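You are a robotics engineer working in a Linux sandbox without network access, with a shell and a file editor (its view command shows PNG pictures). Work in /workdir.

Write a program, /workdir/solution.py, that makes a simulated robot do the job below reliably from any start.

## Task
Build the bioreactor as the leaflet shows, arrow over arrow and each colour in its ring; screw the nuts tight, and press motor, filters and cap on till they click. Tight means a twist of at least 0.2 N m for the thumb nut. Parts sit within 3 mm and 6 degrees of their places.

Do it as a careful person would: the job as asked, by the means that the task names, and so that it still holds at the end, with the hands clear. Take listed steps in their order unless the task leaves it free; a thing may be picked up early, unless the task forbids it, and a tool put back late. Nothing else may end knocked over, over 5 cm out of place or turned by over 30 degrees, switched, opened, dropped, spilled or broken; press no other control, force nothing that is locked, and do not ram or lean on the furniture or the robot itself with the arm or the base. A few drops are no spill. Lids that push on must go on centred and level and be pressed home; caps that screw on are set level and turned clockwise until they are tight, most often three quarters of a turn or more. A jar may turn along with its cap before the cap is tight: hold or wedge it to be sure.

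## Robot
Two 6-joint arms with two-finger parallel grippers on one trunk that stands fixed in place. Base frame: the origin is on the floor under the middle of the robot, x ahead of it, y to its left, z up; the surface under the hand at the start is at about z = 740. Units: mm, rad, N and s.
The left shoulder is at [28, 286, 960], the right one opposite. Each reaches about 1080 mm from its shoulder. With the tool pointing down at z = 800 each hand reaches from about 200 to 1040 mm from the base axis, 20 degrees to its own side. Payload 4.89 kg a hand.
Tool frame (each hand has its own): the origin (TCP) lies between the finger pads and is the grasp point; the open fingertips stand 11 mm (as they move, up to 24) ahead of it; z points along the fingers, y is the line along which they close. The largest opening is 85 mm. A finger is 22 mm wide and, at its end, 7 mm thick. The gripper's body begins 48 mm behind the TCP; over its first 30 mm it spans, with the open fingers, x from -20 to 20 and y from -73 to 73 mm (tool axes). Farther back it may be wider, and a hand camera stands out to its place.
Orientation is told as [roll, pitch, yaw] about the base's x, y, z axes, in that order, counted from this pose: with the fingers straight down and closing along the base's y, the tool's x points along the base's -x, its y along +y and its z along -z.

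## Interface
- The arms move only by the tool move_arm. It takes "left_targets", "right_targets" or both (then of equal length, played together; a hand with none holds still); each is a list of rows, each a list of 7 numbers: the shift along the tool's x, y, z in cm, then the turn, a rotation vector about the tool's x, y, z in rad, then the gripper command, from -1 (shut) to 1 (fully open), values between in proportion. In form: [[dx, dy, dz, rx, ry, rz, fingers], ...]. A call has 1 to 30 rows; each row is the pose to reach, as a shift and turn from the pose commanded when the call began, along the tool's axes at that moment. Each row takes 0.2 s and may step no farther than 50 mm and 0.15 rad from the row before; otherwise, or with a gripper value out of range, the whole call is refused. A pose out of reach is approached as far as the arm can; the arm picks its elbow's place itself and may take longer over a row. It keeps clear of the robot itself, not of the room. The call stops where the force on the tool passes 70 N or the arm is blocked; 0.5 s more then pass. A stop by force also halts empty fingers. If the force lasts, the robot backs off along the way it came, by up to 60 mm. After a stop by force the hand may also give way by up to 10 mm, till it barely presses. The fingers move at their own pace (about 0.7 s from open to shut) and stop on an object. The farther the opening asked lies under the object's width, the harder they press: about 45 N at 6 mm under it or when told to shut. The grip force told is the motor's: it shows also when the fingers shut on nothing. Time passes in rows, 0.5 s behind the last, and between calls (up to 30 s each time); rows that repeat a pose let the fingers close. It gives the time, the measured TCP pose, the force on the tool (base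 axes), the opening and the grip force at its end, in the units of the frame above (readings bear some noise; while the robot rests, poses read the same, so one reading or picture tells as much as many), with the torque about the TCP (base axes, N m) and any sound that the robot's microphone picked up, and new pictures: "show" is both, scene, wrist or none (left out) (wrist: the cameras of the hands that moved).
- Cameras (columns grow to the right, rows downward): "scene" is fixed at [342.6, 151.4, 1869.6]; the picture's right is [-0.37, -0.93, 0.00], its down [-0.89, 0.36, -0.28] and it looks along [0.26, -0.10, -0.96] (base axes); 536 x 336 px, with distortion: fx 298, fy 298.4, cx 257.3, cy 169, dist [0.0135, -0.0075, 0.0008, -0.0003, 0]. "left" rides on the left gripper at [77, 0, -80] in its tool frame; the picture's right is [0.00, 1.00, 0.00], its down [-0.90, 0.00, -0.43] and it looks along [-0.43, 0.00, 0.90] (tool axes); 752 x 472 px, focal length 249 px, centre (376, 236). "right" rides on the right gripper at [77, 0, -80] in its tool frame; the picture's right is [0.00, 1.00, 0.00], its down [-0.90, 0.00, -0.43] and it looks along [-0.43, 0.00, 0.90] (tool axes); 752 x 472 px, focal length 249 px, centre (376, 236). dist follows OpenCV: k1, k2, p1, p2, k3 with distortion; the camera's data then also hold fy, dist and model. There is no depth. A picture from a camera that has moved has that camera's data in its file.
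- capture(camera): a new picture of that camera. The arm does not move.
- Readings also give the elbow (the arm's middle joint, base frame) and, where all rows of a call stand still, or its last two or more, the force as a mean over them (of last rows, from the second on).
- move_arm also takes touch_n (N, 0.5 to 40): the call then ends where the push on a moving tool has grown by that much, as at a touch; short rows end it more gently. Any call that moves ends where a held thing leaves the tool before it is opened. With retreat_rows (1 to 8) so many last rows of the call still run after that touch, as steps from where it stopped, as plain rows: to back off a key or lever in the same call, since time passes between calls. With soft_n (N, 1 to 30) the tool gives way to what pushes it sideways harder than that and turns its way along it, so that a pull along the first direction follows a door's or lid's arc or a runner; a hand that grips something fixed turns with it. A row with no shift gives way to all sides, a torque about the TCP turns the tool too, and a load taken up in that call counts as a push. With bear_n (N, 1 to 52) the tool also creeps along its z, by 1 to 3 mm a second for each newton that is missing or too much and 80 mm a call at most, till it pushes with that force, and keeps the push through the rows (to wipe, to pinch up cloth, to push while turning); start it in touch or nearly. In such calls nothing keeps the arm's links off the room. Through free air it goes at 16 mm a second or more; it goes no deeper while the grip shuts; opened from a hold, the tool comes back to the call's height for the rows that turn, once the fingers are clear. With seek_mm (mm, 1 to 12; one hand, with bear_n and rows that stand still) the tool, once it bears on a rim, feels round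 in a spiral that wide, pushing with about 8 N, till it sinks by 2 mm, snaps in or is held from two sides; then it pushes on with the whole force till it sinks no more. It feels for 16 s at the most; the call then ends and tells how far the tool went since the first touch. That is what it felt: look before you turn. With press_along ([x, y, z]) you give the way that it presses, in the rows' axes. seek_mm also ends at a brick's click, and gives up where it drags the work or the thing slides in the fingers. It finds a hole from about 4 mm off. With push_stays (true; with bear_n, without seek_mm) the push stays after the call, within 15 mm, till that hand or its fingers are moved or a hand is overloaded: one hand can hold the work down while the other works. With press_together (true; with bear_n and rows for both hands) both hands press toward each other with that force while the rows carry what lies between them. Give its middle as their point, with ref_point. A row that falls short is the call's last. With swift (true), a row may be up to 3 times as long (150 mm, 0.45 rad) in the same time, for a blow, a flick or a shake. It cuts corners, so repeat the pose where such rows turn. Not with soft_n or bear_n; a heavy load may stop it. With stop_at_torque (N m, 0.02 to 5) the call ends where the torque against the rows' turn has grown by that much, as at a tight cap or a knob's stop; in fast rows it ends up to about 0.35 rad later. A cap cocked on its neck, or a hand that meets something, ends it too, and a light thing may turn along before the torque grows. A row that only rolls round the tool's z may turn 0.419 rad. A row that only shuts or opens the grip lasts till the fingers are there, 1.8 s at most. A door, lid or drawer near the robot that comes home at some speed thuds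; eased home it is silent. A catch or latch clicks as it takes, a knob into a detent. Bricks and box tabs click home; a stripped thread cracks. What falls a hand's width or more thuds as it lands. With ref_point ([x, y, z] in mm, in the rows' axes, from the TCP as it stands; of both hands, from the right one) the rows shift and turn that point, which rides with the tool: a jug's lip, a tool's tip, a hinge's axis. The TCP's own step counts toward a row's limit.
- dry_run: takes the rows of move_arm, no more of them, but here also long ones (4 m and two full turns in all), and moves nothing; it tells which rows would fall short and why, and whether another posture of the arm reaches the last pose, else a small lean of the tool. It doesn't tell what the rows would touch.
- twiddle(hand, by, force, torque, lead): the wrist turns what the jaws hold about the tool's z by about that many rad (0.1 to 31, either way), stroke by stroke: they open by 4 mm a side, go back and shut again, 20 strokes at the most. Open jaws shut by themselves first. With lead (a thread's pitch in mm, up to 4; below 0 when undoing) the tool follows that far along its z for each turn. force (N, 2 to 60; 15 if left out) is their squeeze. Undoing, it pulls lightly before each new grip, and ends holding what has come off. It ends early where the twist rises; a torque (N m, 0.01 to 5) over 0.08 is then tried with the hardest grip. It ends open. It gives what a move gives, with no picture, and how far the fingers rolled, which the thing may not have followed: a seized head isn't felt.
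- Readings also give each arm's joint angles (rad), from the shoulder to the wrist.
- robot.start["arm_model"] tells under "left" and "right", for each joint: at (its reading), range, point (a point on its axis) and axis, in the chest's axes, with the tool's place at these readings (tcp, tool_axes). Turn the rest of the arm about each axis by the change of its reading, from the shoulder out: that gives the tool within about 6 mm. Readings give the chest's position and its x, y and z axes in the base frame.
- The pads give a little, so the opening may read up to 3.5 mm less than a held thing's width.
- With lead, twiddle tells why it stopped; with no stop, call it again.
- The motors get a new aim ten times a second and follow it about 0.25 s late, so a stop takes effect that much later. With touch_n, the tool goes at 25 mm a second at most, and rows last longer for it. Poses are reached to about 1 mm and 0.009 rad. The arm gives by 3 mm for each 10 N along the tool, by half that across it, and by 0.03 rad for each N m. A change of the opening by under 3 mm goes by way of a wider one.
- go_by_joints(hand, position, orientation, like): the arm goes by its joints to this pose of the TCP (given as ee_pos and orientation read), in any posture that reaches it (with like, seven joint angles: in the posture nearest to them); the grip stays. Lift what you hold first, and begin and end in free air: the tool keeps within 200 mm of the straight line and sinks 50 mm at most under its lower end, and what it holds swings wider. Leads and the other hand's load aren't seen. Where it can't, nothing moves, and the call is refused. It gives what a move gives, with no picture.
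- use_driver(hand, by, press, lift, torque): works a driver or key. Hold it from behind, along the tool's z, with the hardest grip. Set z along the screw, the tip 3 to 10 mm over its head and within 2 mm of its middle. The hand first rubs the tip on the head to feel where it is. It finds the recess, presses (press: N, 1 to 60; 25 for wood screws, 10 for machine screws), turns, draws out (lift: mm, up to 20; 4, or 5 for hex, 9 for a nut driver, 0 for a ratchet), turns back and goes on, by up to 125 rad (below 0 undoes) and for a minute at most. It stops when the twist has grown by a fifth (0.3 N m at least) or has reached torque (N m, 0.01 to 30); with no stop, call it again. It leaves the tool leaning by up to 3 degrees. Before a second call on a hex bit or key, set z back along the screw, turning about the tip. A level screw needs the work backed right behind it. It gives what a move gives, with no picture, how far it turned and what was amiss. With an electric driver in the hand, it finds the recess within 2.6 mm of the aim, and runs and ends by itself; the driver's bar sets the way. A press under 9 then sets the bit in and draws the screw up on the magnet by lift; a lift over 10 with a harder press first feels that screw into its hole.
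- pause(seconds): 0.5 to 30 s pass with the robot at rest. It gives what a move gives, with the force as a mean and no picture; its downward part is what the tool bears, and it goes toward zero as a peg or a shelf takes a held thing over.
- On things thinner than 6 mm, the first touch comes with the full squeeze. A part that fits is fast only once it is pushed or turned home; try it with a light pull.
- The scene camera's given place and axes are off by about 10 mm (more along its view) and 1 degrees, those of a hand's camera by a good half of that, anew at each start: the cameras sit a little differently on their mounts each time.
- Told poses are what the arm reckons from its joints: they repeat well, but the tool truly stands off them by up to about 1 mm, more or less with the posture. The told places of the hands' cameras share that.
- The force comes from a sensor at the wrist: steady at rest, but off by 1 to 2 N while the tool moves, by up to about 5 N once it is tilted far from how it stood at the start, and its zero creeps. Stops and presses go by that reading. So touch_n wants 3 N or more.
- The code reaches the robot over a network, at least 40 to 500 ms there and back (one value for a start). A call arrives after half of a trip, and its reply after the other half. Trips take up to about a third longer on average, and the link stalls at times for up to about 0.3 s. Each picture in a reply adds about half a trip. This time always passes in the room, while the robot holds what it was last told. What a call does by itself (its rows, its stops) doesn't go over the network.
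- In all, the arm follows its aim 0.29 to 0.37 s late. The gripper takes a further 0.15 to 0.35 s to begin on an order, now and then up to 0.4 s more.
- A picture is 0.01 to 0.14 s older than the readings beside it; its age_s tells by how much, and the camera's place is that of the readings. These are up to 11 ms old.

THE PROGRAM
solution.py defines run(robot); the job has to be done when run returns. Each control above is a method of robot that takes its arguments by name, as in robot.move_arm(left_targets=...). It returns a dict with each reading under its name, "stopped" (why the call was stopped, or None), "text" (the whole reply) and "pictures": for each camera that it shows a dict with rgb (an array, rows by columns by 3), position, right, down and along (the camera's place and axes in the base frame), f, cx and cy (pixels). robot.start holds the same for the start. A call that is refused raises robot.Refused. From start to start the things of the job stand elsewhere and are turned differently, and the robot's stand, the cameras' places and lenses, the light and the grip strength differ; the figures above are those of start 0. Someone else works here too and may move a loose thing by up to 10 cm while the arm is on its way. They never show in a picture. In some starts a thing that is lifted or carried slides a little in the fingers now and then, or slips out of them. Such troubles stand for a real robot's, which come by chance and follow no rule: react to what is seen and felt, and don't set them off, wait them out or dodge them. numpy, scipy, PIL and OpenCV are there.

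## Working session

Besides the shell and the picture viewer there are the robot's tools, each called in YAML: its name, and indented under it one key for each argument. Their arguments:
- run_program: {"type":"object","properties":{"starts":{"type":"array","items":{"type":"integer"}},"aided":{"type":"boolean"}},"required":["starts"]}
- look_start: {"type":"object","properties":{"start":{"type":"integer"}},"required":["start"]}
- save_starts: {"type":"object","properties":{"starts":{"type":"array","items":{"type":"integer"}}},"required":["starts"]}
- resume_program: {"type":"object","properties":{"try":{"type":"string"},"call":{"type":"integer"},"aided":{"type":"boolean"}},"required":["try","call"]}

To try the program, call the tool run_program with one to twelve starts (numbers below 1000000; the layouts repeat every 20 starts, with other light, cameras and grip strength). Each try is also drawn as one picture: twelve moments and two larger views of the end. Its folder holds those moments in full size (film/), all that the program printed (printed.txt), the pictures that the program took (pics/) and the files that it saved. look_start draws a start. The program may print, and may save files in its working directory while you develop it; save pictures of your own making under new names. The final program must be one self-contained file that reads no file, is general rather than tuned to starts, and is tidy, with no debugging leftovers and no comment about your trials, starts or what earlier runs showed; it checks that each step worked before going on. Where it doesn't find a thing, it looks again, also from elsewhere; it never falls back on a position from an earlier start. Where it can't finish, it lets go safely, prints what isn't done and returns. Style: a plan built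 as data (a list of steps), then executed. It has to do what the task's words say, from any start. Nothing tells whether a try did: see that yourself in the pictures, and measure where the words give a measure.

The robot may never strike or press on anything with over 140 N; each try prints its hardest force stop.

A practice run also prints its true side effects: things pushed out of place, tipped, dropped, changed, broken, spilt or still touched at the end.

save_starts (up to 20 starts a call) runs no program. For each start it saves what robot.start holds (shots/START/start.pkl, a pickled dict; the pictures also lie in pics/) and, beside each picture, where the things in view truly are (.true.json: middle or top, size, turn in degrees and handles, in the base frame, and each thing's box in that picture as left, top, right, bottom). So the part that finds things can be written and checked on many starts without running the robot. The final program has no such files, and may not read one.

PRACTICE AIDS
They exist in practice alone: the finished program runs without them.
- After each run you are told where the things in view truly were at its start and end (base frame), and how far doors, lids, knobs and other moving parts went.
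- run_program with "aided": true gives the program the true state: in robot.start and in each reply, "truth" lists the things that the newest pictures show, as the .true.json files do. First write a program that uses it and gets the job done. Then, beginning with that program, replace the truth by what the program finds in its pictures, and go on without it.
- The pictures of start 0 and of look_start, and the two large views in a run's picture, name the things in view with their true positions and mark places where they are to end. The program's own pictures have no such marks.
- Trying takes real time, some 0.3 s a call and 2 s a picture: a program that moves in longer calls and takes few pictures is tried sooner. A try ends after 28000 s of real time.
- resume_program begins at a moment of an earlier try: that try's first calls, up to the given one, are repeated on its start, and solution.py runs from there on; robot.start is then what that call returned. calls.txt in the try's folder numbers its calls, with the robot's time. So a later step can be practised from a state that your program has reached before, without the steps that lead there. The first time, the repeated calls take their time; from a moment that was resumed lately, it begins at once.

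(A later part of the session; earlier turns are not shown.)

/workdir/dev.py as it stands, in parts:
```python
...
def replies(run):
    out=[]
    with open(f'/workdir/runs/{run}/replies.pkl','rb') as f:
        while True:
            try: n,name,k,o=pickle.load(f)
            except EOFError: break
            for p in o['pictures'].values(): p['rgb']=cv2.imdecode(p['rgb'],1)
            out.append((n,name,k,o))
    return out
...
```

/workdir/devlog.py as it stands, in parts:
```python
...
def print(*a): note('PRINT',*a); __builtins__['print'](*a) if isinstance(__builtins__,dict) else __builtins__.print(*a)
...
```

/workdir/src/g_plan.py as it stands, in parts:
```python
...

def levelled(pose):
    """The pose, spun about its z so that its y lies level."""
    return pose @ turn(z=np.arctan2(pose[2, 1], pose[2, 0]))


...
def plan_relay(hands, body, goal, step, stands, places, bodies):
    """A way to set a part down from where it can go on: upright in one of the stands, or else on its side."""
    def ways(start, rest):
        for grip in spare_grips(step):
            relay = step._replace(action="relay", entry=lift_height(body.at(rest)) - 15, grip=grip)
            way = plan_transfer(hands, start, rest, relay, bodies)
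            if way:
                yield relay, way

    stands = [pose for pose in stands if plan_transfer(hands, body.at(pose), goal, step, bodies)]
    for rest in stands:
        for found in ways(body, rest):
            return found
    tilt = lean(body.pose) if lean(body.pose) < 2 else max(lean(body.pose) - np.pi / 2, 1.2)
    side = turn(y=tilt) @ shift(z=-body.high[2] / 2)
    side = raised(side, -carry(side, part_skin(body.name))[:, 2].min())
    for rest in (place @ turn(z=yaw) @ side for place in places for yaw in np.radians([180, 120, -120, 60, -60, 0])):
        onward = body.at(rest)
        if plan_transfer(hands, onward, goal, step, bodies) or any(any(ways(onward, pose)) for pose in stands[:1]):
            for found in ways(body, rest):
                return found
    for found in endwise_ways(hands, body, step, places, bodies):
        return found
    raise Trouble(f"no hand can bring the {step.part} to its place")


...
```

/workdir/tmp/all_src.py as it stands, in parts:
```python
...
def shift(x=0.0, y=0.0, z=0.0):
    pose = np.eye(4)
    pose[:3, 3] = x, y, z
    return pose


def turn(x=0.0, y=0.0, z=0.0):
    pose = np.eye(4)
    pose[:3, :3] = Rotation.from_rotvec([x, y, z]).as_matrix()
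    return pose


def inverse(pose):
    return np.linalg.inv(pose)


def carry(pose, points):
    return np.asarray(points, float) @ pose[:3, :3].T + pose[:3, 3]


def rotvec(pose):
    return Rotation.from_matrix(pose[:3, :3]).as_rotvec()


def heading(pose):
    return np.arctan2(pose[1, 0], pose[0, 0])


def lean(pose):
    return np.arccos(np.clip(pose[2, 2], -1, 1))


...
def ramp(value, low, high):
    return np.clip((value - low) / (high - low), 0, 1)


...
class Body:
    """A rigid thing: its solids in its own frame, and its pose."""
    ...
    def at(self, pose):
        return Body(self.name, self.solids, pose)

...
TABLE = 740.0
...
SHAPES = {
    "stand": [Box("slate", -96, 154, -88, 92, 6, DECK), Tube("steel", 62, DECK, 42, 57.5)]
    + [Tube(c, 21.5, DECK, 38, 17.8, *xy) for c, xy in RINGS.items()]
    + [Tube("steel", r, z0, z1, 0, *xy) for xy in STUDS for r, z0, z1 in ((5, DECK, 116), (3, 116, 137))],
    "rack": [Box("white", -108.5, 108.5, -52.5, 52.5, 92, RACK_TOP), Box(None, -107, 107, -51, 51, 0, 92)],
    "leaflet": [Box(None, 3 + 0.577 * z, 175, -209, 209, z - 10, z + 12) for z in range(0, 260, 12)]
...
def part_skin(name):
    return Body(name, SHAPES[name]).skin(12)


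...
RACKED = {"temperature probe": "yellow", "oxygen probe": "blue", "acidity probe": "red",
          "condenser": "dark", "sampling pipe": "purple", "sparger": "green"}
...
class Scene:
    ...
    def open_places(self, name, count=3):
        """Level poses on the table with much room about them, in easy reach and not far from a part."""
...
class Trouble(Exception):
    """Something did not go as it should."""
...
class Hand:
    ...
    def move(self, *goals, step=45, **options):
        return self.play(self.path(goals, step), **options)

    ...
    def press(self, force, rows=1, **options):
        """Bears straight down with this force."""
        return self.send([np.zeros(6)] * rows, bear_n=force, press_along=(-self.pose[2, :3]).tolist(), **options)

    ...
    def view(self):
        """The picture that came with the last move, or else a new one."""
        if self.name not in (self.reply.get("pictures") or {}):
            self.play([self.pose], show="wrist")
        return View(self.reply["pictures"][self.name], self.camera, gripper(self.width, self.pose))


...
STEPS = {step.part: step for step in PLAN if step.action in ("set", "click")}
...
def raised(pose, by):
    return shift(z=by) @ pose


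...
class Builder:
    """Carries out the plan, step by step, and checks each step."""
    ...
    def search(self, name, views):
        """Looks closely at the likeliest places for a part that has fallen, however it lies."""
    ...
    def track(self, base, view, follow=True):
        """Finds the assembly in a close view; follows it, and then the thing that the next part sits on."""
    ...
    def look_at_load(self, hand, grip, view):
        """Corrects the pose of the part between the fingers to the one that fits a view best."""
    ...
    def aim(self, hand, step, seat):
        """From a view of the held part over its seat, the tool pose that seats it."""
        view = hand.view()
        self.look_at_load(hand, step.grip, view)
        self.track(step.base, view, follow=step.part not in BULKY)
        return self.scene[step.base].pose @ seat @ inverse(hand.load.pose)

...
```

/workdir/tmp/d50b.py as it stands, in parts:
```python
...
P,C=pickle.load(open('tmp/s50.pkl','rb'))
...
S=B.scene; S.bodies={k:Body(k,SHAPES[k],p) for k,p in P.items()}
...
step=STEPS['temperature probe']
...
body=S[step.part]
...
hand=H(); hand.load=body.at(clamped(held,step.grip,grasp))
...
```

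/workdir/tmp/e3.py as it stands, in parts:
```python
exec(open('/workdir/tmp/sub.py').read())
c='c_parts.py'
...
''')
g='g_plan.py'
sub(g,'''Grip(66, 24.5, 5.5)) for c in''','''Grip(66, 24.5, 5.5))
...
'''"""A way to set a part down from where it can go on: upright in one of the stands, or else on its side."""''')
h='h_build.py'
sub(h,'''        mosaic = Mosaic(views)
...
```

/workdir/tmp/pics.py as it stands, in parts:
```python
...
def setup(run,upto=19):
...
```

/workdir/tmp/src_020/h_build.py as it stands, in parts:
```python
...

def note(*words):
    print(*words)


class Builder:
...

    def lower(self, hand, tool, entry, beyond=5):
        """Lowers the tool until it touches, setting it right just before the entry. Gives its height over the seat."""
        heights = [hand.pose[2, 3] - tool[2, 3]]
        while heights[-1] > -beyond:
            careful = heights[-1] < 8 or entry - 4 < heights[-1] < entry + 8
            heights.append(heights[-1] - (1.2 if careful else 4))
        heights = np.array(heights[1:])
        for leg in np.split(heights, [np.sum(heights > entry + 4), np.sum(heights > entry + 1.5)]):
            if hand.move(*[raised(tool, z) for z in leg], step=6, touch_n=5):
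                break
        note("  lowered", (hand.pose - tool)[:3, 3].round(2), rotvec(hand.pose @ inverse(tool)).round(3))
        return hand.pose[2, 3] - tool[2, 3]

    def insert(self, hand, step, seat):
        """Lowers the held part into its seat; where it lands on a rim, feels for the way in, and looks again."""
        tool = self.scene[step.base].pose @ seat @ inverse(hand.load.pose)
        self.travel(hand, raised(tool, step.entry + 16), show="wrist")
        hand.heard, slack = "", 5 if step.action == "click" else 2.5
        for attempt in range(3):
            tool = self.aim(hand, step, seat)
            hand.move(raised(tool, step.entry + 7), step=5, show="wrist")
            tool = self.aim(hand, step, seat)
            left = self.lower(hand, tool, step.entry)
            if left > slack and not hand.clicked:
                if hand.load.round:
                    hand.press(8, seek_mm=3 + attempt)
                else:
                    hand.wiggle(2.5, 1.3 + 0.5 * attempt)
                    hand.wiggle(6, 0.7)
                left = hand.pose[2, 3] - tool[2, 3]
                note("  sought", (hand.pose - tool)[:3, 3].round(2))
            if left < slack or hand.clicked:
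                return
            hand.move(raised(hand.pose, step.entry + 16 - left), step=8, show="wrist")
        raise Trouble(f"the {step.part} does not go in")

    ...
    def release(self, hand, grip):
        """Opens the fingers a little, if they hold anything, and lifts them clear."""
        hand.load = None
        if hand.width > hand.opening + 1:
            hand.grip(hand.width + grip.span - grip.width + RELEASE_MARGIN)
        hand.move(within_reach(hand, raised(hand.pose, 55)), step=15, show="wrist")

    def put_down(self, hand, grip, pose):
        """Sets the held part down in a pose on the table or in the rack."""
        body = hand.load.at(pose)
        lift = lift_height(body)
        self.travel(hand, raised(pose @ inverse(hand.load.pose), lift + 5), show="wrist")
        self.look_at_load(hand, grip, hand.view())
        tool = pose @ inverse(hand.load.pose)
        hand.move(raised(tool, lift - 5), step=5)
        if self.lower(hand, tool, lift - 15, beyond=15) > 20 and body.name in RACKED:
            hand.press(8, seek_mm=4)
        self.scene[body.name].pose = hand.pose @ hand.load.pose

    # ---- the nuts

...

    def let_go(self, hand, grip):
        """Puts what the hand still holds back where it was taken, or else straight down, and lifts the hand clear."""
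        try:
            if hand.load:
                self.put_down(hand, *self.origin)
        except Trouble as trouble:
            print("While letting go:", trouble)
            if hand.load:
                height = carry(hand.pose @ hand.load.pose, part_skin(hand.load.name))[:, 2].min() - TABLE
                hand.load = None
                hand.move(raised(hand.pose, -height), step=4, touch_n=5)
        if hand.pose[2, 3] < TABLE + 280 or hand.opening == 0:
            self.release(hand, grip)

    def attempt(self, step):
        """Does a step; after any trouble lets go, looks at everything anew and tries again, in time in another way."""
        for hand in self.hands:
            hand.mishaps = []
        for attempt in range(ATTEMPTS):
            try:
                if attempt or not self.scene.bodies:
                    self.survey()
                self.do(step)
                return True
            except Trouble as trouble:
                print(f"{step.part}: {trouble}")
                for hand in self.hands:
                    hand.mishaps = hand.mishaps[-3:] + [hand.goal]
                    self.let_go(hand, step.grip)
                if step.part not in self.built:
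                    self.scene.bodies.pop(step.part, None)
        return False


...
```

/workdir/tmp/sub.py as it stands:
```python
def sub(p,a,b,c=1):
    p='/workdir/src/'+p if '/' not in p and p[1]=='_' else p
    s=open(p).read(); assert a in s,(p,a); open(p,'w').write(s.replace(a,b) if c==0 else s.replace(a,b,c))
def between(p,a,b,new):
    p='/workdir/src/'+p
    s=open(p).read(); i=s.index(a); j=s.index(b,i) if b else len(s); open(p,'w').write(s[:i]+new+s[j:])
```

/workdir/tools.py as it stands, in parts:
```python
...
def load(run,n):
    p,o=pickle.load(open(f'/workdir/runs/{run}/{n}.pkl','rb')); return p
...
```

```bash
cd /workdir && cat > tmp/hs.py <<'E'
import re,glob,numpy as np
rows=[]
for f in sorted(glob.glob('runs/01[78]*/calls.log')):
    part=None
    for l in open(f):
        m=re.search(r'STATE \d+ (.*) cpu',l)
        if m: part=m.group(1)
        if 'in hand' in l and part and any(w in part for w in ('probe','pipe','sparger','condenser')):
            g=re.findall(r'\| (-?[\d.]+) \[([^\]]*)\] \[([^\]]*)\]',l)
            if len(g)==3:
                s=[float(x[0]) for x in g]; rows.append((f[5:16],part,s[0],s[1]+0.06,s[2]+0.3,float(g[2][2].split()[1]),float(g[2][1].split()[0])))
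for p in sorted({r[1] for r in rows}):
    R=np.array([r[2:] for r in rows if r[1]==p])
    d=R[:,2]-np.maximum(R[:,0],R[:,1]-0.06)
    print(p,len(R),'base',R[:,0].mean().round(2),'gain pct',np.percentile(d,[50,90,100]).round(2),'swing mrad',np.percentile(R[:,3],[0,10,50,90,100]),'tip dx',np.percentile(R[:,4],[0,10,50,90,100]))
E
python3 tmp/hs.py; python3 tmp/d50b.py
```

```text
acidity probe 38 base 0.75 gain pct [0.06 0.18 0.2 ] swing mrad [-32.  -10.4  -1.    4.    7. ] tip dx [-3.3  -1.04 -0.2   0.3   0.7 ]
condenser 38 base 0.76 gain pct [0.01 0.15 0.17] swing mrad [-10.   -8.   -4.    2.6   6. ] tip dx [-0.6  -0.5  -0.2   0.13  0.3 ]
oxygen probe 38 base 0.69 gain pct [0.06 0.17 0.26] swing mrad [-19.   -8.7   0.    9.2  17. ] tip dx [-1.9  -0.9   0.    0.83  1.4 ]
sampling pipe 38 base 0.71 gain pct [0.09 0.21 0.24] swing mrad [-80.  -70.2 -39.5   5.3  28. ] tip dx [-6.7  -5.82 -3.3   0.46  2.3 ]
sparger 38 base 0.69 gain pct [0.05 0.21 0.26] swing mrad [-81.  -63.6 -19.5  11.6  27. ] tip dx [-7.7  -6.13 -2.    1.1   2.5 ]
temperature probe 38 base 0.72 gain pct [0.04 0.16 0.22] swing mrad [-64.  -21.2  -2.   12.   31. ] tip dx [-6.5  -2.29 -0.2   1.23  3.1 ]
  refit head plate 0.83 499 [-0.1   1.93  0.  ] -0.0016
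  refit temperature probe 0.86 64 [-0.2   1.48  0.  ] -0.0
  refit temperature probe 0.71 91 [1.41 0.89 0.  ] 0.0
tool [ 829.71 -413.84  887.52] lean 12.399819521984833
held [ 20.69  -0.54 117.83] [ 2.75 -1.29 -0.3 ] ideal [ 21.44   0.   117.92]
  in hand | 0.52 [ 0.  -0.4  0. ] [ 1.  0. -0.] | 0.70 [ 0.7 -0.6  0.4] [ 4.  0. -1.] | 0.46 [ 3.4 -0.4  0.3] [ 3. 28. -1.]
  refit head plate 0.85 458 [-0.41  0.28  0.  ] -0.0012
379 tip-port [ 2.42  0.22 15.97] lean 0.75185284585973
  in hand | 0.71 [ 0.  0. -0.] [-0.  0.  0.] | 0.69 [ 0.3  0.1 -0.4] [-2.  0.  0.] | 0.43 [ 2.5  0.3 -0.7] [-3. 21.  0.]
  refit head plate 0.84 470 [-0.14 -0.03  0.  ] 0.0005
380 tip-port [ 0.62 -0.94  7.3 ] lean 0.7488063593142139
  in hand | 0.56 [-0.   0.4 -0. ] [-1. -0.  0.] | 0.62 [-0.4  0.7 -1.7] [-6. -0.  1.] | 0.34 [-3.   0.5 -0. ] [ -5. -27.   0.]
  refit head plate 0.85 461 [0.06 0.08 0.  ] -0.0003
385 tip-port [ 2.63 -2.39 12.27] lean 1.1174324241006652
  in hand | 0.67 [ 0. -0. -0.] [ 0.  0. -0.] | 0.68 [-0.3  0.  -1.3] [-1.  0.  0.] | 0.54 [ 3.3  0.5 -2. ] [-6. 33.  1.]
  refit head plate 0.84 468 [-0.01 -0.3   0.  ] 0.0003
386 tip-port [ 0.34 -0.29  8.7 ] lean 0.692669111099326
  in hand | 0.57 [ 0.  -0.5 -0. ] [ 1.  0. -0.] | 0.60 [-0.2 -0.8 -1. ] [ 7.  0. -2.] | 0.52 [ 4.3 -0.3 -3.8] [ 3. 46. -1.]
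  refit head plate 0.85 469 [-0.03  0.11  0.  ] -0.0006
392 tip-port [ 2.43 -1.02 12.17] lean 0.9099116766801377
  in hand | 0.67 [-0. -0.  0.] [ 0. -0. -0.] | 0.69 [-0.5 -0.  -1.7] [ 0.  0. -0.] | 0.55 [ 3.4  0.3 -2.5] [-3. 37.  1.]
  refit head plate 0.85 468 [-0.19  0.12  0.  ] 0.0002
393 tip-port [ 0.18 -0.79  9.45] lean 1.0483648048589527
  in hand | 0.58 [-0.   0.2 -0. ] [-1. -0.  0.] | 0.58 [-0.3  0.3 -1.2] [-2. -0.  1.] | 0.35 [-0.5  0.3 -1.2] [-2. -2.  1.]
  refit head plate 0.82 482 [ 0.17 -0.02  0.  ] 0.0009
398 tip-port [ 2.49  3.19 14.7 ] lean 1.036139541505409
  in hand | 0.64 [ 0.  -0.3  0. ] [ 1. -0. -0.] | 0.62 [ 0.2 -0.4  0.1] [ 4.  0. -1.] | 0.53 [ 7.9  0.  -0.6] [ 0. 78.  0.]
399 tip-port [ 0.71  1.56 23.05] lean 0.5320965754018785
```

```bash
cd /workdir && cat > tmp/e1.py <<'E'
exec(open('/workdir/tmp/sub.py').read())
sub('h_build.py','''

def note(''','''
# Where the tip of a slender part is tried about its aim, the nearest first; it strays most along the fingers' flats.
DABS = sorted(((2 * i + j, 1.7 * j, 0) for i in range(-5, 6) for j in range(-2, 3)),
              key=lambda dab: np.hypot(dab[0], 1.6 * dab[1]))[:29]


def note(''')
between('h_build.py','''    def lower(self''','''    def insert(self''','''    def lower(self, hand, tool, entry, beyond=5, aside=(0, 0, 0)):
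        """Lowers the tool until it touches, setting it right just before the entry. Gives its height over the seat.

        A shift aside fades out between the entry and the seat.
        """
        heights = [hand.pose[2, 3] - tool[2, 3]]
        while heights[-1] > -beyond:
            careful = heights[-1] < 8 or entry - 4 < heights[-1] < entry + 8
            heights.append(heights[-1] - (1.2 if careful else 4))
        heights = np.array(heights[1:])
        for leg in np.split(heights, [np.sum(heights > entry + 4), np.sum(heights > entry + 1.5)]):
            poses = [shift(*np.multiply(aside, ramp(z, 0, entry))) @ raised(tool, z) for z in leg]
            if hand.move(*poses, step=6, touch_n=5):
                break
        note("  lowered", (hand.pose - tool)[:3, 3].round(2), rotvec(hand.pose @ inverse(tool)).round(3))
        return hand.pose[2, 3] - tool[2, 3]

    def thread(self, hand, tool, entry, beyond=5):
        """Lowers a slender part into its hole. Gives its height over the seat.

        Dragged over the rim it would swing in the fingers, so where it lands there it is lifted and tried aside.
        """
        for aside in carry(turn(z=np.arctan2(-tool[0, 1], tool[1, 1])), DABS):
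            if aside.any():
                clear = max(hand.pose[2, 3] - tool[2, 3], entry) + 4
                hand.move(raised(hand.pose, 4), shift(*aside) @ raised(tool, clear), step=4)
            left = self.lower(hand, tool, entry, beyond, aside)
            if left < entry - 8:
                break
        return left

''')
sub('h_build.py','''            left = self.lower(hand, tool, step.entry)
            if left > slack and not hand.clicked:
''','''            left = (self.thread if step.part in RACKED else self.lower)(hand, tool, step.entry)
            if left > slack and not hand.clicked:
''')
sub('h_build.py','''        if self.lower(hand, tool, lift - 15, beyond=15) > 20 and body.name in RACKED:
            hand.press(8, seek_mm=4)
''','''        if body.name not in RACKED or lean(pose) > 0.1:
            self.lower(hand, tool, lift - 15, beyond=15)
        elif self.thread(hand, tool, lift - 15, beyond=15) > lift - 23:
            raise Trouble(f"the {body.name} does not go back into its hole")
''')
between('h_build.py','''    def let_go(self''','''    def attempt(self''','''    def let_go(self, hand, grip):
        """Puts what the hand still holds back, or else in the open, or else straight down; lifts the hand clear."""
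        poses = []
        if hand.load:
            grip, origin = self.origin
            rest = origin @ shift()
            rest[:3, 3] = 0, 0, -(part_skin(hand.load.name) @ origin[2, :3]).min()
            poses = [origin, shift(*self.scene.open_places(hand.load.name)[0][:3, 3]) @ rest]
        for pose in poses:
            try:
                if hand.load:
                    self.put_down(hand, grip, pose)
                break
            except Trouble as trouble:
                print("While letting go:", trouble)
        else:
            if hand.load:
                height = carry(hand.pose @ hand.load.pose, part_skin(hand.load.name))[:, 2].min() - TABLE
                hand.load = None
                hand.move(raised(hand.pose, -height), step=4, touch_n=5)
        if hand.pose[2, 3] < TABLE + 280 or hand.opening == 0:
            self.release(hand, grip)

''')
E
python3 tmp/e1.py; python3 - <<'E'
exec(open('/workdir/dev.py').read())
print(np.array(DABS)[:,:2].tolist())
E
```

```text
[[0.0, 0.0], [-2.0, 0.0], [2.0, 0.0], [-1.0, 1.7], [-1.0, -1.7], [1.0, 1.7], [1.0, -1.7], [-4.0, 0.0], [4.0, 0.0], [-3.0, 1.7], [-3.0, -1.7], [3.0, 1.7], [3.0, -1.7], [0.0, 3.4], [0.0, -3.4], [-5.0, 1.7], [-5.0, -1.7], [5.0, 1.7], [5.0, -1.7], [-2.0, 3.4], [-2.0, -3.4], [2.0, 3.4], [2.0, -3.4], [-6.0, 0.0], [6.0, 0.0], [-4.0, 3.4], [-4.0, -3.4], [4.0, 3.4], [4.0, -3.4]]
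```

```bash
cd /workdir && cat > tmp/e1.py <<'E'
exec(open('/workdir/tmp/sub.py').read())
between('h_build.py','''    def let_go(self''','''    def attempt(self''','''    def let_go(self, hand, grip):
        """Puts what the hand still holds back, or else in the open, or else straight down; lifts the hand clear."""
        if hand.load:
            grip, origin = self.origin
            away = self.scene.open_places(hand.load.name)[0][:3, 3] - [*origin[:2, 3], lowest(hand.load.at(origin))]
            for pose in (origin, shift(*away) @ origin):
                try:
                    if hand.load:
                        self.put_down(hand, grip, pose)
                except Trouble as trouble:
                    print("While letting go:", trouble)
        if hand.load:
            height, hand.load = lowest(hand.load.at(hand.pose @ hand.load.pose)) - TABLE, None
            hand.move(raised(hand.pose, -height), step=4, touch_n=5)
        if hand.pose[2, 3] < TABLE + 280 or hand.opening == 0:
            self.release(hand, grip)

''')
sub('h_build.py','''        self.scene[body.name].pose = hand.pose @ hand.load.pose

    # ---- the nuts''','''        self.scene[body.name].pose, hand.load = hand.pose @ hand.load.pose, None

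    # ---- the nuts''')
sub('g_plan.py','''def levelled(''','''def lowest(body):
    return carry(body.pose, part_skin(body.name))[:, 2].min()


def levelled(''')
sub('g_plan.py','''    side = raised(side, -carry(side, part_skin(body.name))[:, 2].min())
''','''    side = raised(side, -lowest(body.at(side)))
''')
E
python3 tmp/e1.py
cat > tmp/mkst.py <<'E'
exec(open('/workdir/tmp/pics.py').read())
def note(*a): pass
run='020_start47'
B,cams,V=setup(run)
del B.scene.bodies['yellow bottle']
st=dict(n=31,part='survey',poses={k:b.pose for k,b in B.scene.bodies.items()},built=['stand'],spread=B.scene.spread,cams={h.name:(h.camera.mount,h.camera.grey,85.) for h in B.hands})
pickle.dump(st,open(f'runs/{run}/state_0031.pkl','wb'))
E
python3 tmp/mkst.py; python3 mk.py resume=020_start47:31 "until=green bottle"
```

```text
(no output)
```

resume_program:
  try: "020_start47"
  call: 31

```text
start 47: the program ran to its end; ended at 431 s after 89 calls; force stops 0; side effects: none; picture: runs/021_start47/film.png
truly, at the start (base frame, mm): bioreactor stand middle [723.0, 19.0, 809.0], turned -87.0 degrees; base bottle middle [579.0, -341.0, 776.0], turned 170.0 degrees; antifoam bottle middle [596.0, -481.0, 776.0], turned 164.0 degrees; glucose bottle middle [517.0, -297.0, 776.0], turned -1.0 degrees; culture vessel middle [544.0, 462.0, 785.0], turned -92.0 degrees; vessel gasket middle [540.0, 278.0, 746.0], turned -163.0 degrees; head plate middle [754.0, 304.0, 753.0], turned 73.0 degrees; acidity probe middle [833.0, -221.0, 827.0], turned -76.0 degrees; oxygen probe middle [845.0, -269.0, 827.0], turned -76.0 degrees; temperature probe middle [858.0, -317.0, 827.0], turned -76.0 degrees; gas sparger middle [870.0, -366.0, 820.0], turned -76.0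 degrees; sampling pipe middle [917.0, -354.0, 826.0], turned -76.0 degrees; exhaust condenser middle [903.0, -301.0, 869.0], turned -76.0 degrees; stirrer shaft middle [873.0, -79.0, 804.0], turned -39.0 degrees; thumb nut middle [533.0, -186.0, 748.0], turned -156.0 degrees; thumb nut middle [523.0, 103.0, 748.0], turned -16.0 degrees
truly, at the end (base frame, mm): bioreactor stand middle [723.0, 19.0, 809.0], turned -87.0 degrees; base bottle middle [579.0, -341.0, 776.0], turned 170.0 degrees; antifoam bottle middle [727.0, -77.0, 800.0], turned 141.0 degrees; glucose bottle middle [517.0, -297.0, 776.0], turned -1.0 degrees; culture vessel middle [544.0, 462.0, 785.0], turned -92.0 degrees; vessel gasket middle [540.0, 278.0, 746.0], turned -163.0 degrees; head plate middle [754.0, 304.0, 753.0], turned 73.0 degrees; acidity probe middle [833.0, -221.0, 827.0], turned -76.0 degrees; oxygen probe middle [845.0, -269.0, 827.0], turned -76.0 degrees; temperature probe middle [858.0, -317.0, 827.0], turned -76.0 degrees; gas sparger middle [870.0, -366.0, 820.0], turned -76.0 degrees; sampling pipe middle [917.0, -354.0, 826.0], turned -76.0 degrees; exhaust condenser middle [903.0, -301.0, 869.0], turned -76.0 degrees; stirrer shaft middle [873.0, -79.0, 804.0], turned -39.0 degrees; thumb nut middle [533.0, -186.0, 748.0], turned -156.0 degrees; thumb nut middle [523.0, 103.0, 748.0], turned -16.0 degrees
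yellow bottle: the yellow bottle had to be set down first
yellow bottle: the yellow bottle had to be set down first
```

View /workdir/runs/021_start47/film.png

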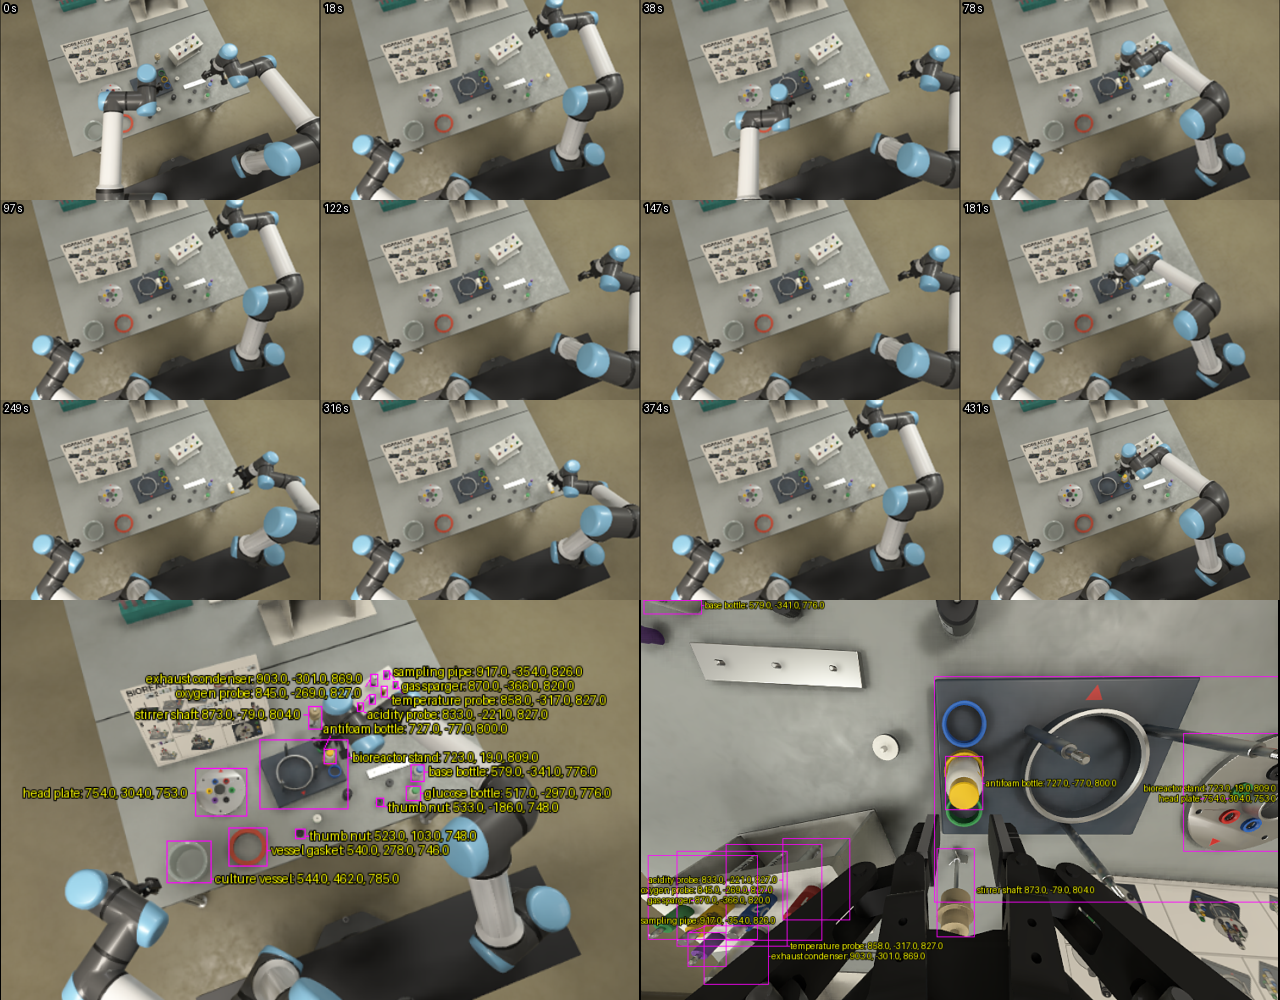

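```bash
cd /workdir && grep ">>" runs/021_start47/calls.log | grep -v -E "confirm|locate" | cut -c1-200; cat > tmp/mkst.py <<'E'
exec(open('/workdir/tmp/d50b.py').read().split("ims=[]")[0])
for n in (379,):
    v=view(run,n,cams,15.6); hand.pose=v.hand.pose
    B.look_at_load(hand,step.grip,v); B.track('head plate',v)
st=dict(n=380,part='x',poses={k:b.pose for k,b in S.bodies.items()},built=B.built,spread=np.percentile([p[:3,3] for k,p in P.items() if k!='leaflet'],[0,100],0),cams={h.name:(h.camera.mount,h.camera.grey,0. if h.name=='right' else 85.) for h in B.hands})
pickle.dump(st,open(f'runs/{run}/state_0380.pkl','wb'))
seat=inverse(S['head plate'].pose)@S[step.part].pose; seat=shift(*step.seat)@turn(z=heading(seat))
open('tmp/x50.py','w').write(f'''
def run(robot):
    B=Builder(robot); hand=B.hands[0]; step=STEPS["temperature probe"]; S=B.scene
    hand.load=Body(step.part,SHAPES[step.part],np.array({hand.load.pose.tolist()})); hand.load_width=hand.width
    seat=np.array({seat.tolist()})
    B.origin=(step.grip,np.array({body.pose.tolist()}))
    tool=B.aim(hand,step,seat)
    note('tool',tool[:3,3],'now',hand.pose[:3,3])
    left=B.lower(hand,tool,step.entry); note('left',left)
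    hand.view()
    hand.move(raised(hand.pose,step.entry+7-left),step=5,show='wrist')
    for off in ([0,0,0],[4,0,0],[0,-3,0]):
        t2=shift(*off)@tool
        hand.move(raised(t2,step.entry+7),step=5)
        left=B.thread(hand,t2,step.entry); note('THREAD',off,left); hand.view()
        hand.move(raised(hand.pose,step.entry+7-left),step=8,show='wrist')
        B.aim(hand,step,seat)
    B.let_go(hand,step.grip)
''')
E
python3 tmp/mkst.py && python3 mk.py resume=020_start50:380 extra=tmp/x50.py
```

```text
   >> STATE 31 survey cpu 0 wall 0
   >> search yellow bottle 0.68 [743.6 -31.9 782.9] 92
   >>   close 0.81 [743.3 -31.1 781. ] 90
   >> STATE 51 yellow bottle cpu 8 wall 81
   >> relay yellow bottle right 8.2 pitch 90 Grip(z=np.float64(36.25), width=np.float64(72.5), depth=6, side=0.0, roll=0.0, flats=2) [[-1.0, 0.0, 0.0], [553.21, -480.38, 756.9]]
   >>   refit yellow bottle 0.72 153 [0.   0.03 0.11] -0.0007
   >>   refit yellow bottle 0.69 184 [ 0.02 -0.03 -0.05] 0.0005
   >>   in hand | 0.55 [-0.1 -0.3  0.2] [-2. -0. -7.] | 0.50 [-0.4 -0.1  1.2] [-2. -0. -2.] | 0.26 [-0.4 -0.1  1.2] [-6. -0. -4.]
   >>   lowered [ 0.21 -0.82  0.72] [0.002 0.003 0.007]
   >> PRINT yellow bottle: the yellow bottle had to be set down first
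   >> STATE 63 survey cpu 64 wall 196
   >> search yellow bottle 0.76 [ 553.5 -480.1  756. ] 90
   >>   close 0.77 [ 553.4 -480.4  756.8] 90
   >> STATE 81 yellow bottle cpu 70 wall 273
   >> relay yellow bottle right 20.1 pitch 60 Grip(z=np.float64(42.68), width=33.8, depth=6, side=0.0, roll=0.0, flats=36) [[0.0, -0.0, 1.0], [516.96, -480.38, 740.0]]
   >>   refit yellow bottle 0.75 138 [ 0.   -0.05  0.02] 0.0078
   >>   refit yellow bottle 0.79 185 [-0.01  0.05 -0.02] 0.0069
   >>   in hand | 0.64 [0.1 0.1 0.1] [-0. -0.  0.] | 0.64 [0.2 0.  0.6] [ 1. -0. -1.] | 0.42 [-0.2  0.   1.2] [  1. -19.  -2.]
   >>   lowered [ 0.47 -0.2  -0.86] [ 0.     0.002 -0.002]
   >> PRINT yellow bottle: the yellow bottle had to be set down first
   >> STATE 95 survey cpu 72 wall 327
   >> STATE 108 yellow bottle cpu 76 wall 387
   >> step yellow bottle right 2.1 pitch 0
   >>   refit yellow bottle 0.64 155 [ 0.04 -0.09 -0.  ] -0.3491
   >>   refit yellow bottle 0.68 193 [-0.11  0.06 -0.  ] -0.3491
   >>   in hand | 0.75 [0.  0.1 0. ] [-1. -0.  0.] | 0.73 [-0.1  0.2  0.6] [-2. -1.  0.] | 0.49 [-0.3  0.2  0.6] [-3. -5. -0.]
   >>   refit stand 0.66 816 [ 0.23  0.64 -0.  ] 0.0009
   >>   in hand | 0.76 [0.  0.1 0. ] [-0. -0.  0.] | 0.74 [-0.   0.1  0.4] [-1. -0.  0.] | 0.50 [-0.1  0.1  0.3] [-1. -2.  0.]
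   >>   refit stand 0.65 819 [-0.22 -0.08 -0.  ] 0.0005
   >>   lowered [-0.43 -0.23 -0.02] [-0.002 -0.006 -0.   ]
   >>   refit stand 0.67 925 [ 0.03  0.01 -0.  ] -0.0001
   >>   refit yellow bottle 0.78 112 [ 0.19 -0.3   0.  ] 0.0
   >> STATE 120 green bottle cpu 78 wall 429
   >> END wall 429
  refit head plate 0.83 499 [-0.1   1.93  0.  ] -0.0016
  refit temperature probe 0.86 64 [-0.2   1.48  0.  ] -0.0
  refit temperature probe 0.71 91 [1.41 0.89 0.  ] 0.0
tool [ 829.71 -413.84  887.52] lean 12.399819521984833
held [ 20.69  -0.54 117.83] [ 2.75 -1.29 -0.3 ] ideal [ 21.44   0.   117.92]
  in hand | 0.52 [ 0.  -0.4  0. ] [ 1.  0. -0.] | 0.70 [ 0.7 -0.6  0.4] [ 4.  0. -1.] | 0.46 [ 3.4 -0.4  0.3] [ 3. 28. -1.]
  refit head plate 0.85 458 [-0.41  0.28  0.  ] -0.0012
```

resume_program:
  try: "020_start50"
  call: 380

```text
start 50: the program ran to its end; ended at 1143 s after 1 calls; force stops 0; side effects: none; picture: runs/022_start50/film.png
truly, at the start (base frame, mm): bioreactor stand middle [814.0, 21.0, 809.0], turned 90.0 degrees; base bottle middle [855.0, -240.0, 776.0], turned 87.0 degrees; antifoam bottle middle [589.0, -416.0, 776.0], turned -14.0 degrees; glucose bottle middle [638.0, -554.0, 776.0], turned -42.0 degrees; culture vessel middle [632.0, 262.0, 785.0], turned -111.0 degrees; vessel gasket middle [632.0, -33.0, 746.0], turned 172.0 degrees; head plate middle [827.0, 283.0, 753.0], turned -177.0 degrees; acidity probe middle [829.0, -314.0, 827.0], turned -88.0 degrees; oxygen probe middle [830.0, -364.0, 827.0], turned -88.0 degrees; temperature probe middle [832.0, -414.0, 827.0], turned -88.0 degrees; gas sparger middle [833.0, -464.0, 820.0], turned -88.0 degrees; sampling pipe middle [881.0, -463.0, 826.0], turned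 -88.0 degrees; exhaust condenser middle [879.0, -408.0, 869.0], turned -88.0 degrees; stirrer shaft middle [946.0, -222.0, 804.0], turned -19.0 degrees; thumb nut middle [610.0, -218.0, 748.0], turned -71.0 degrees; thumb nut middle [673.0, -275.0, 748.0], turned -32.0 degrees
truly, at the end (base frame, mm): bioreactor stand middle [814.0, 21.0, 809.0], turned 90.0 degrees; base bottle middle [863.0, 117.0, 800.0], turned -163.0 degrees; antifoam bottle middle [816.0, 116.0, 800.0], turned 26.0 degrees; glucose bottle middle [768.0, 117.0, 800.0], turned -2.0 degrees; culture vessel middle [816.0, -9.0, 809.0], turned -80.0 degrees; vessel gasket middle [817.0, -9.0, 852.0], turned 132.0 degrees; head plate middle [816.0, -9.0, 870.0], turned 90.0 degrees; acidity probe middle [829.0, -314.0, 827.0], turned -88.0 degrees; oxygen probe middle [830.0, -364.0, 827.0], turned -88.0 degrees; temperature probe middle [875.0, -338.0, 800.0], turned 46.0 degrees; gas sparger middle [833.0, -464.0, 820.0], turned -88.0 degrees; sampling pipe middle [881.0, -463.0, 826.0], turned -88.0 degrees; exhaust condenser middle [879.0, -408.0, 869.0], turned -88.0 degrees; stirrer shaft middle [815.0, -9.0, 849.0], turned -9.0 degrees; thumb nut middle [858.0, -68.0, 873.0], turned -80.0 degrees; thumb nut middle [858.0, 50.0, 872.0], turned -137.0 degrees
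ck (most recent call last):
  File "solution.py", line 1952, in run
    try: _run(_LOG)
         ~~~~^^^^^^
  File "solution.py", line 1850, in run
    tool=B.aim(hand,step,seat)
  File "solution.py", line 1546, in aim
    view = hand.view()
  File "solution.py", line 997, in view
    self.play([self.pose], show="wrist")
    ~~~~~~~~~^^^^^^^^^^^^^^^^^^^^^^^^^^^
  File "solution.py", line 957, in play
    stop = self.send(rows, "none" if poses else show, **options)
  File "solution.py", line 943, in send
    raise Trouble(f"the {name} slipped")
<run_path>.Trouble: the temperature probe slipped
```

```bash
cd /workdir && cat runs/022_start50/calls.log | cut -c1-400 | head; ls runs/022_start50 runs/022_start50/pics | head -30; python3 - <<'E'
exec(open('/workdir/dev.py').read())
R=replies('022_start50')
print({k:v for k,v in R[0][3].items() if k not in ('pictures','text')})
print(R[0][3].get('text'))
print(R[1][3].get('text'))
E
```

```text
#381 r show=wrist n=1 [0,0,0,0,0,0,-1.0] -> t=1142.8 p=[555.6,-440.0,1039.7] o=[-0.002,0.007,-0.698] F=[-0.2,1.4,0.8] T=[-0.23,-0.02,-0.01] w=0.0 g=18.1
   >> Traceback (most recent call last):
  File "solution.py", line 1952, in run
    try: _run(_LOG)
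         ~~~~^^^^^^
  File "solution.py", line 1850, in run
    tool=B.aim(hand,step,seat)
  File "solution.py", line 1546, in aim
    view = hand.view()
  File "solution.py", line 997, in view
runs/022_start50:
calls.log
calls.txt
film
film.png
pics
printed.txt
replies.pkl
solution.py

runs/022_start50/pics:
434_right.json
434_right.png
435_right.json
435_right.png
{'stopped': None, 'time': 1140.8, 'left_ee_pos': [440.1, 560.6, 1058.3], 'left_orientation': [0.0, -0.002, 0.169], 'left_force': [0.3, 0.4, -0.6], 'left_torque': [-0.08, 0.05, -0.04], 'left_gripper_width': 84.8, 'left_grip_force': 0.0, 'left_joint angles': [-0.691, -0.246, 0.0, 2.002, 1.758, 1.569, -0.522], 'left_elbow': [-15.0, 349.1, 1372.0], 'right_ee_pos': [555.6, -440.0, 1039.7], 'right_orientation': [-0.002, 0.007, -0.698], 'right_force': [-0.2, 1.3, 0.8], 'right_torque': [-0.21, -0.01, 0.0], 'right_gripper_width': 85.3, 'right_grip_force': 0.1, 'right_joint angles': [-0.314, 0.002, 0.0, 1.834, 1.827, 1.571, 0.384], 'right_elbow': [62.8, -414.2, 1385.0], "right joints allow a turn about the tool's z of": [2.618, -3.316], 'chest position': [-0.0, 0.1, 960.0], 'chest axes': [[1.0, 0.0, 0.0], [0.0, 1.0, 0.0], [0.0, 0.0, 1.0]], 'arm_model': {'left': {'at': [0.30561, 0.15551, 0.0, 1.59104, 1.74707, 1.5708, 0.30596], 'range': [[-2.96706, 2.96706], [-1.65806, 1.95477], [0.0, 0.0], [0.03491, 2.86234], [-1.15192, 4.76475], [-2.96706, 2.96706], [-3.05433, 3.05433]], 'point': [[60.0, 420.0, 0.0], [18.5, 288.4, 0.0], [18.5, 288.4, 0.0], [120.7, 393.5, 419.9], [488.8, 277.4, 351.3], [450.6, 156.3, 351.3], [546.0, 126.2, 251.4]], 'axis': [[0.0, 0.0, -1.0], [0.3009, 0.9537, 0.0], [0.0, 0.0, 0.0], [0.3009, 0.9537, 0.0], [-0.3009, -0.9537, 0.0], [0.9537, -0.3009, 0.0005], [-0.0005, 0.0002, 1.0]], 'slides': [False, False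, False, False, False, False, False], 'tcp': [546.0, 126.1, 109.3], 'tool_axes': [[-1.0, -0.0003, -0.0005], [-0.0003, 1.0, -0.0002], [0.0005, -0.0002, -1.0]]}, 'right': {'at': [-0.28082, 0.2152, 0.0, 1.49313, 1.71007, 1.57115, -0.27943], 'range': [[-2.96706, 2.96706], [-1.65806, 1.95477], [0.0, 0.0], [0.03491, 2.86234], [-1.15192, 4.76475], [-2.96706, 2.96706], [-3.05433, 3.05433]], 'point': [[60.0, -420.0, 0.0], [98.2, -287.4, 0.0], [98.2, -287.4, 0.0], [149.2, -438.4, 415.2], [522.3, -546.0, 361.5], [557.4, -424.0, 361.5], [653.7, -451.8, 261.6]], 'axis': [[0.0, 0.0, 1.0], [0.2771, 0.9608, 0.0], [0.0, 0.0, 0.0], [0.2771, 0.9608, 0.0], [-0.2771, -0.9608, 0.0], [-0.9608, 0.2771, -0.0018], [0.0016, -0.0008, -1.0]], 'slides': [False, False, False, False, False, False, False], 'tcp': [653.9, -451.9, 119.6], 'tool_axes': [[-1.0, 0.0013, -0.0016], [0.0013, 1.0, -0.0008], [0.0016, -0.0008, -1.0]]}}}
time: 1140.8
left_ee_pos: [440.1, 560.6, 1058.3]
left_orientation: [0.0, -0.002, 0.169]
left_force: [0.3, 0.4, -0.6]
left_torque: [-0.08, 0.05, -0.04]
left_gripper_width: 84.8
left_grip_force: 0.0
left_joint angles: [-0.691, -0.246, 0.0, 2.002, 1.758, 1.569, -0.522]
left_elbow: [-15.0, 349.1, 1372.0]
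right_ee_pos: [555.6, -440.0, 1039.7]
right_orientation: [-0.002, 0.007, -0.698]
right_force: [-0.2, 1.3, 0.8]
right_torque: [-0.21, -0.01, 0.0]
right_gripper_width: 85.3
right_grip_force: 0.1
right_joint angles: [-0.314, 0.002, 0.0, 1.834, 1.827, 1.571, 0.384]
right_elbow: [62.8, -414.2, 1385.0]
right joints allow a turn about the tool's z of: [2.618, -3.316]
chest position: [-0.0, 0.1, 960.0]
chest axes: [[1.0, 0.0, 0.0], [0.0, 1.0, 0.0], [0.0, 0.0, 1.0]]
time: 1142.8
left_ee_pos: [440.1, 560.6, 1058.3]
left_orientation: [0.0, -0.002, 0.169]
left_force: [0.1, 0.5, -0.1]
left_mean force: [0.12, 0.54, -0.23]
left_torque: [-0.09, 0.04, -0.04]
left_gripper_width: 84.8
left_grip_force: 0.0
left_joint angles: [-0.691, -0.246, 0.0, 2.002, 1.758, 1.569, -0.522]
left_elbow: [-15.0, 349.1, 1372.0]
right_ee_pos: [555.6, -440.0, 1039.7]
right_orientation: [-0.002, 0.007, -0.698]
right_force: [-0.2, 1.4, 0.8]
right_mean force: [-0.19, 1.4, 0.88]
right_torque: [-0.23, -0.02, -0.01]
right_gripper_width: 0.0
right_grip_force: 18.1
right_joint angles: [-0.314, 0.002, 0.0, 1.834, 1.829, 1.571, 0.384]
right_elbow: [62.8, -414.2, 1385.0]
right joints allow a turn about the tool's z of: [2.618, -3.316]
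chest position: [-0.0, 0.1, 960.0]
chest axes: [[1.0, 0.0, 0.0], [0.0, 1.0, 0.0], [0.0, 0.0, 1.0]]
```

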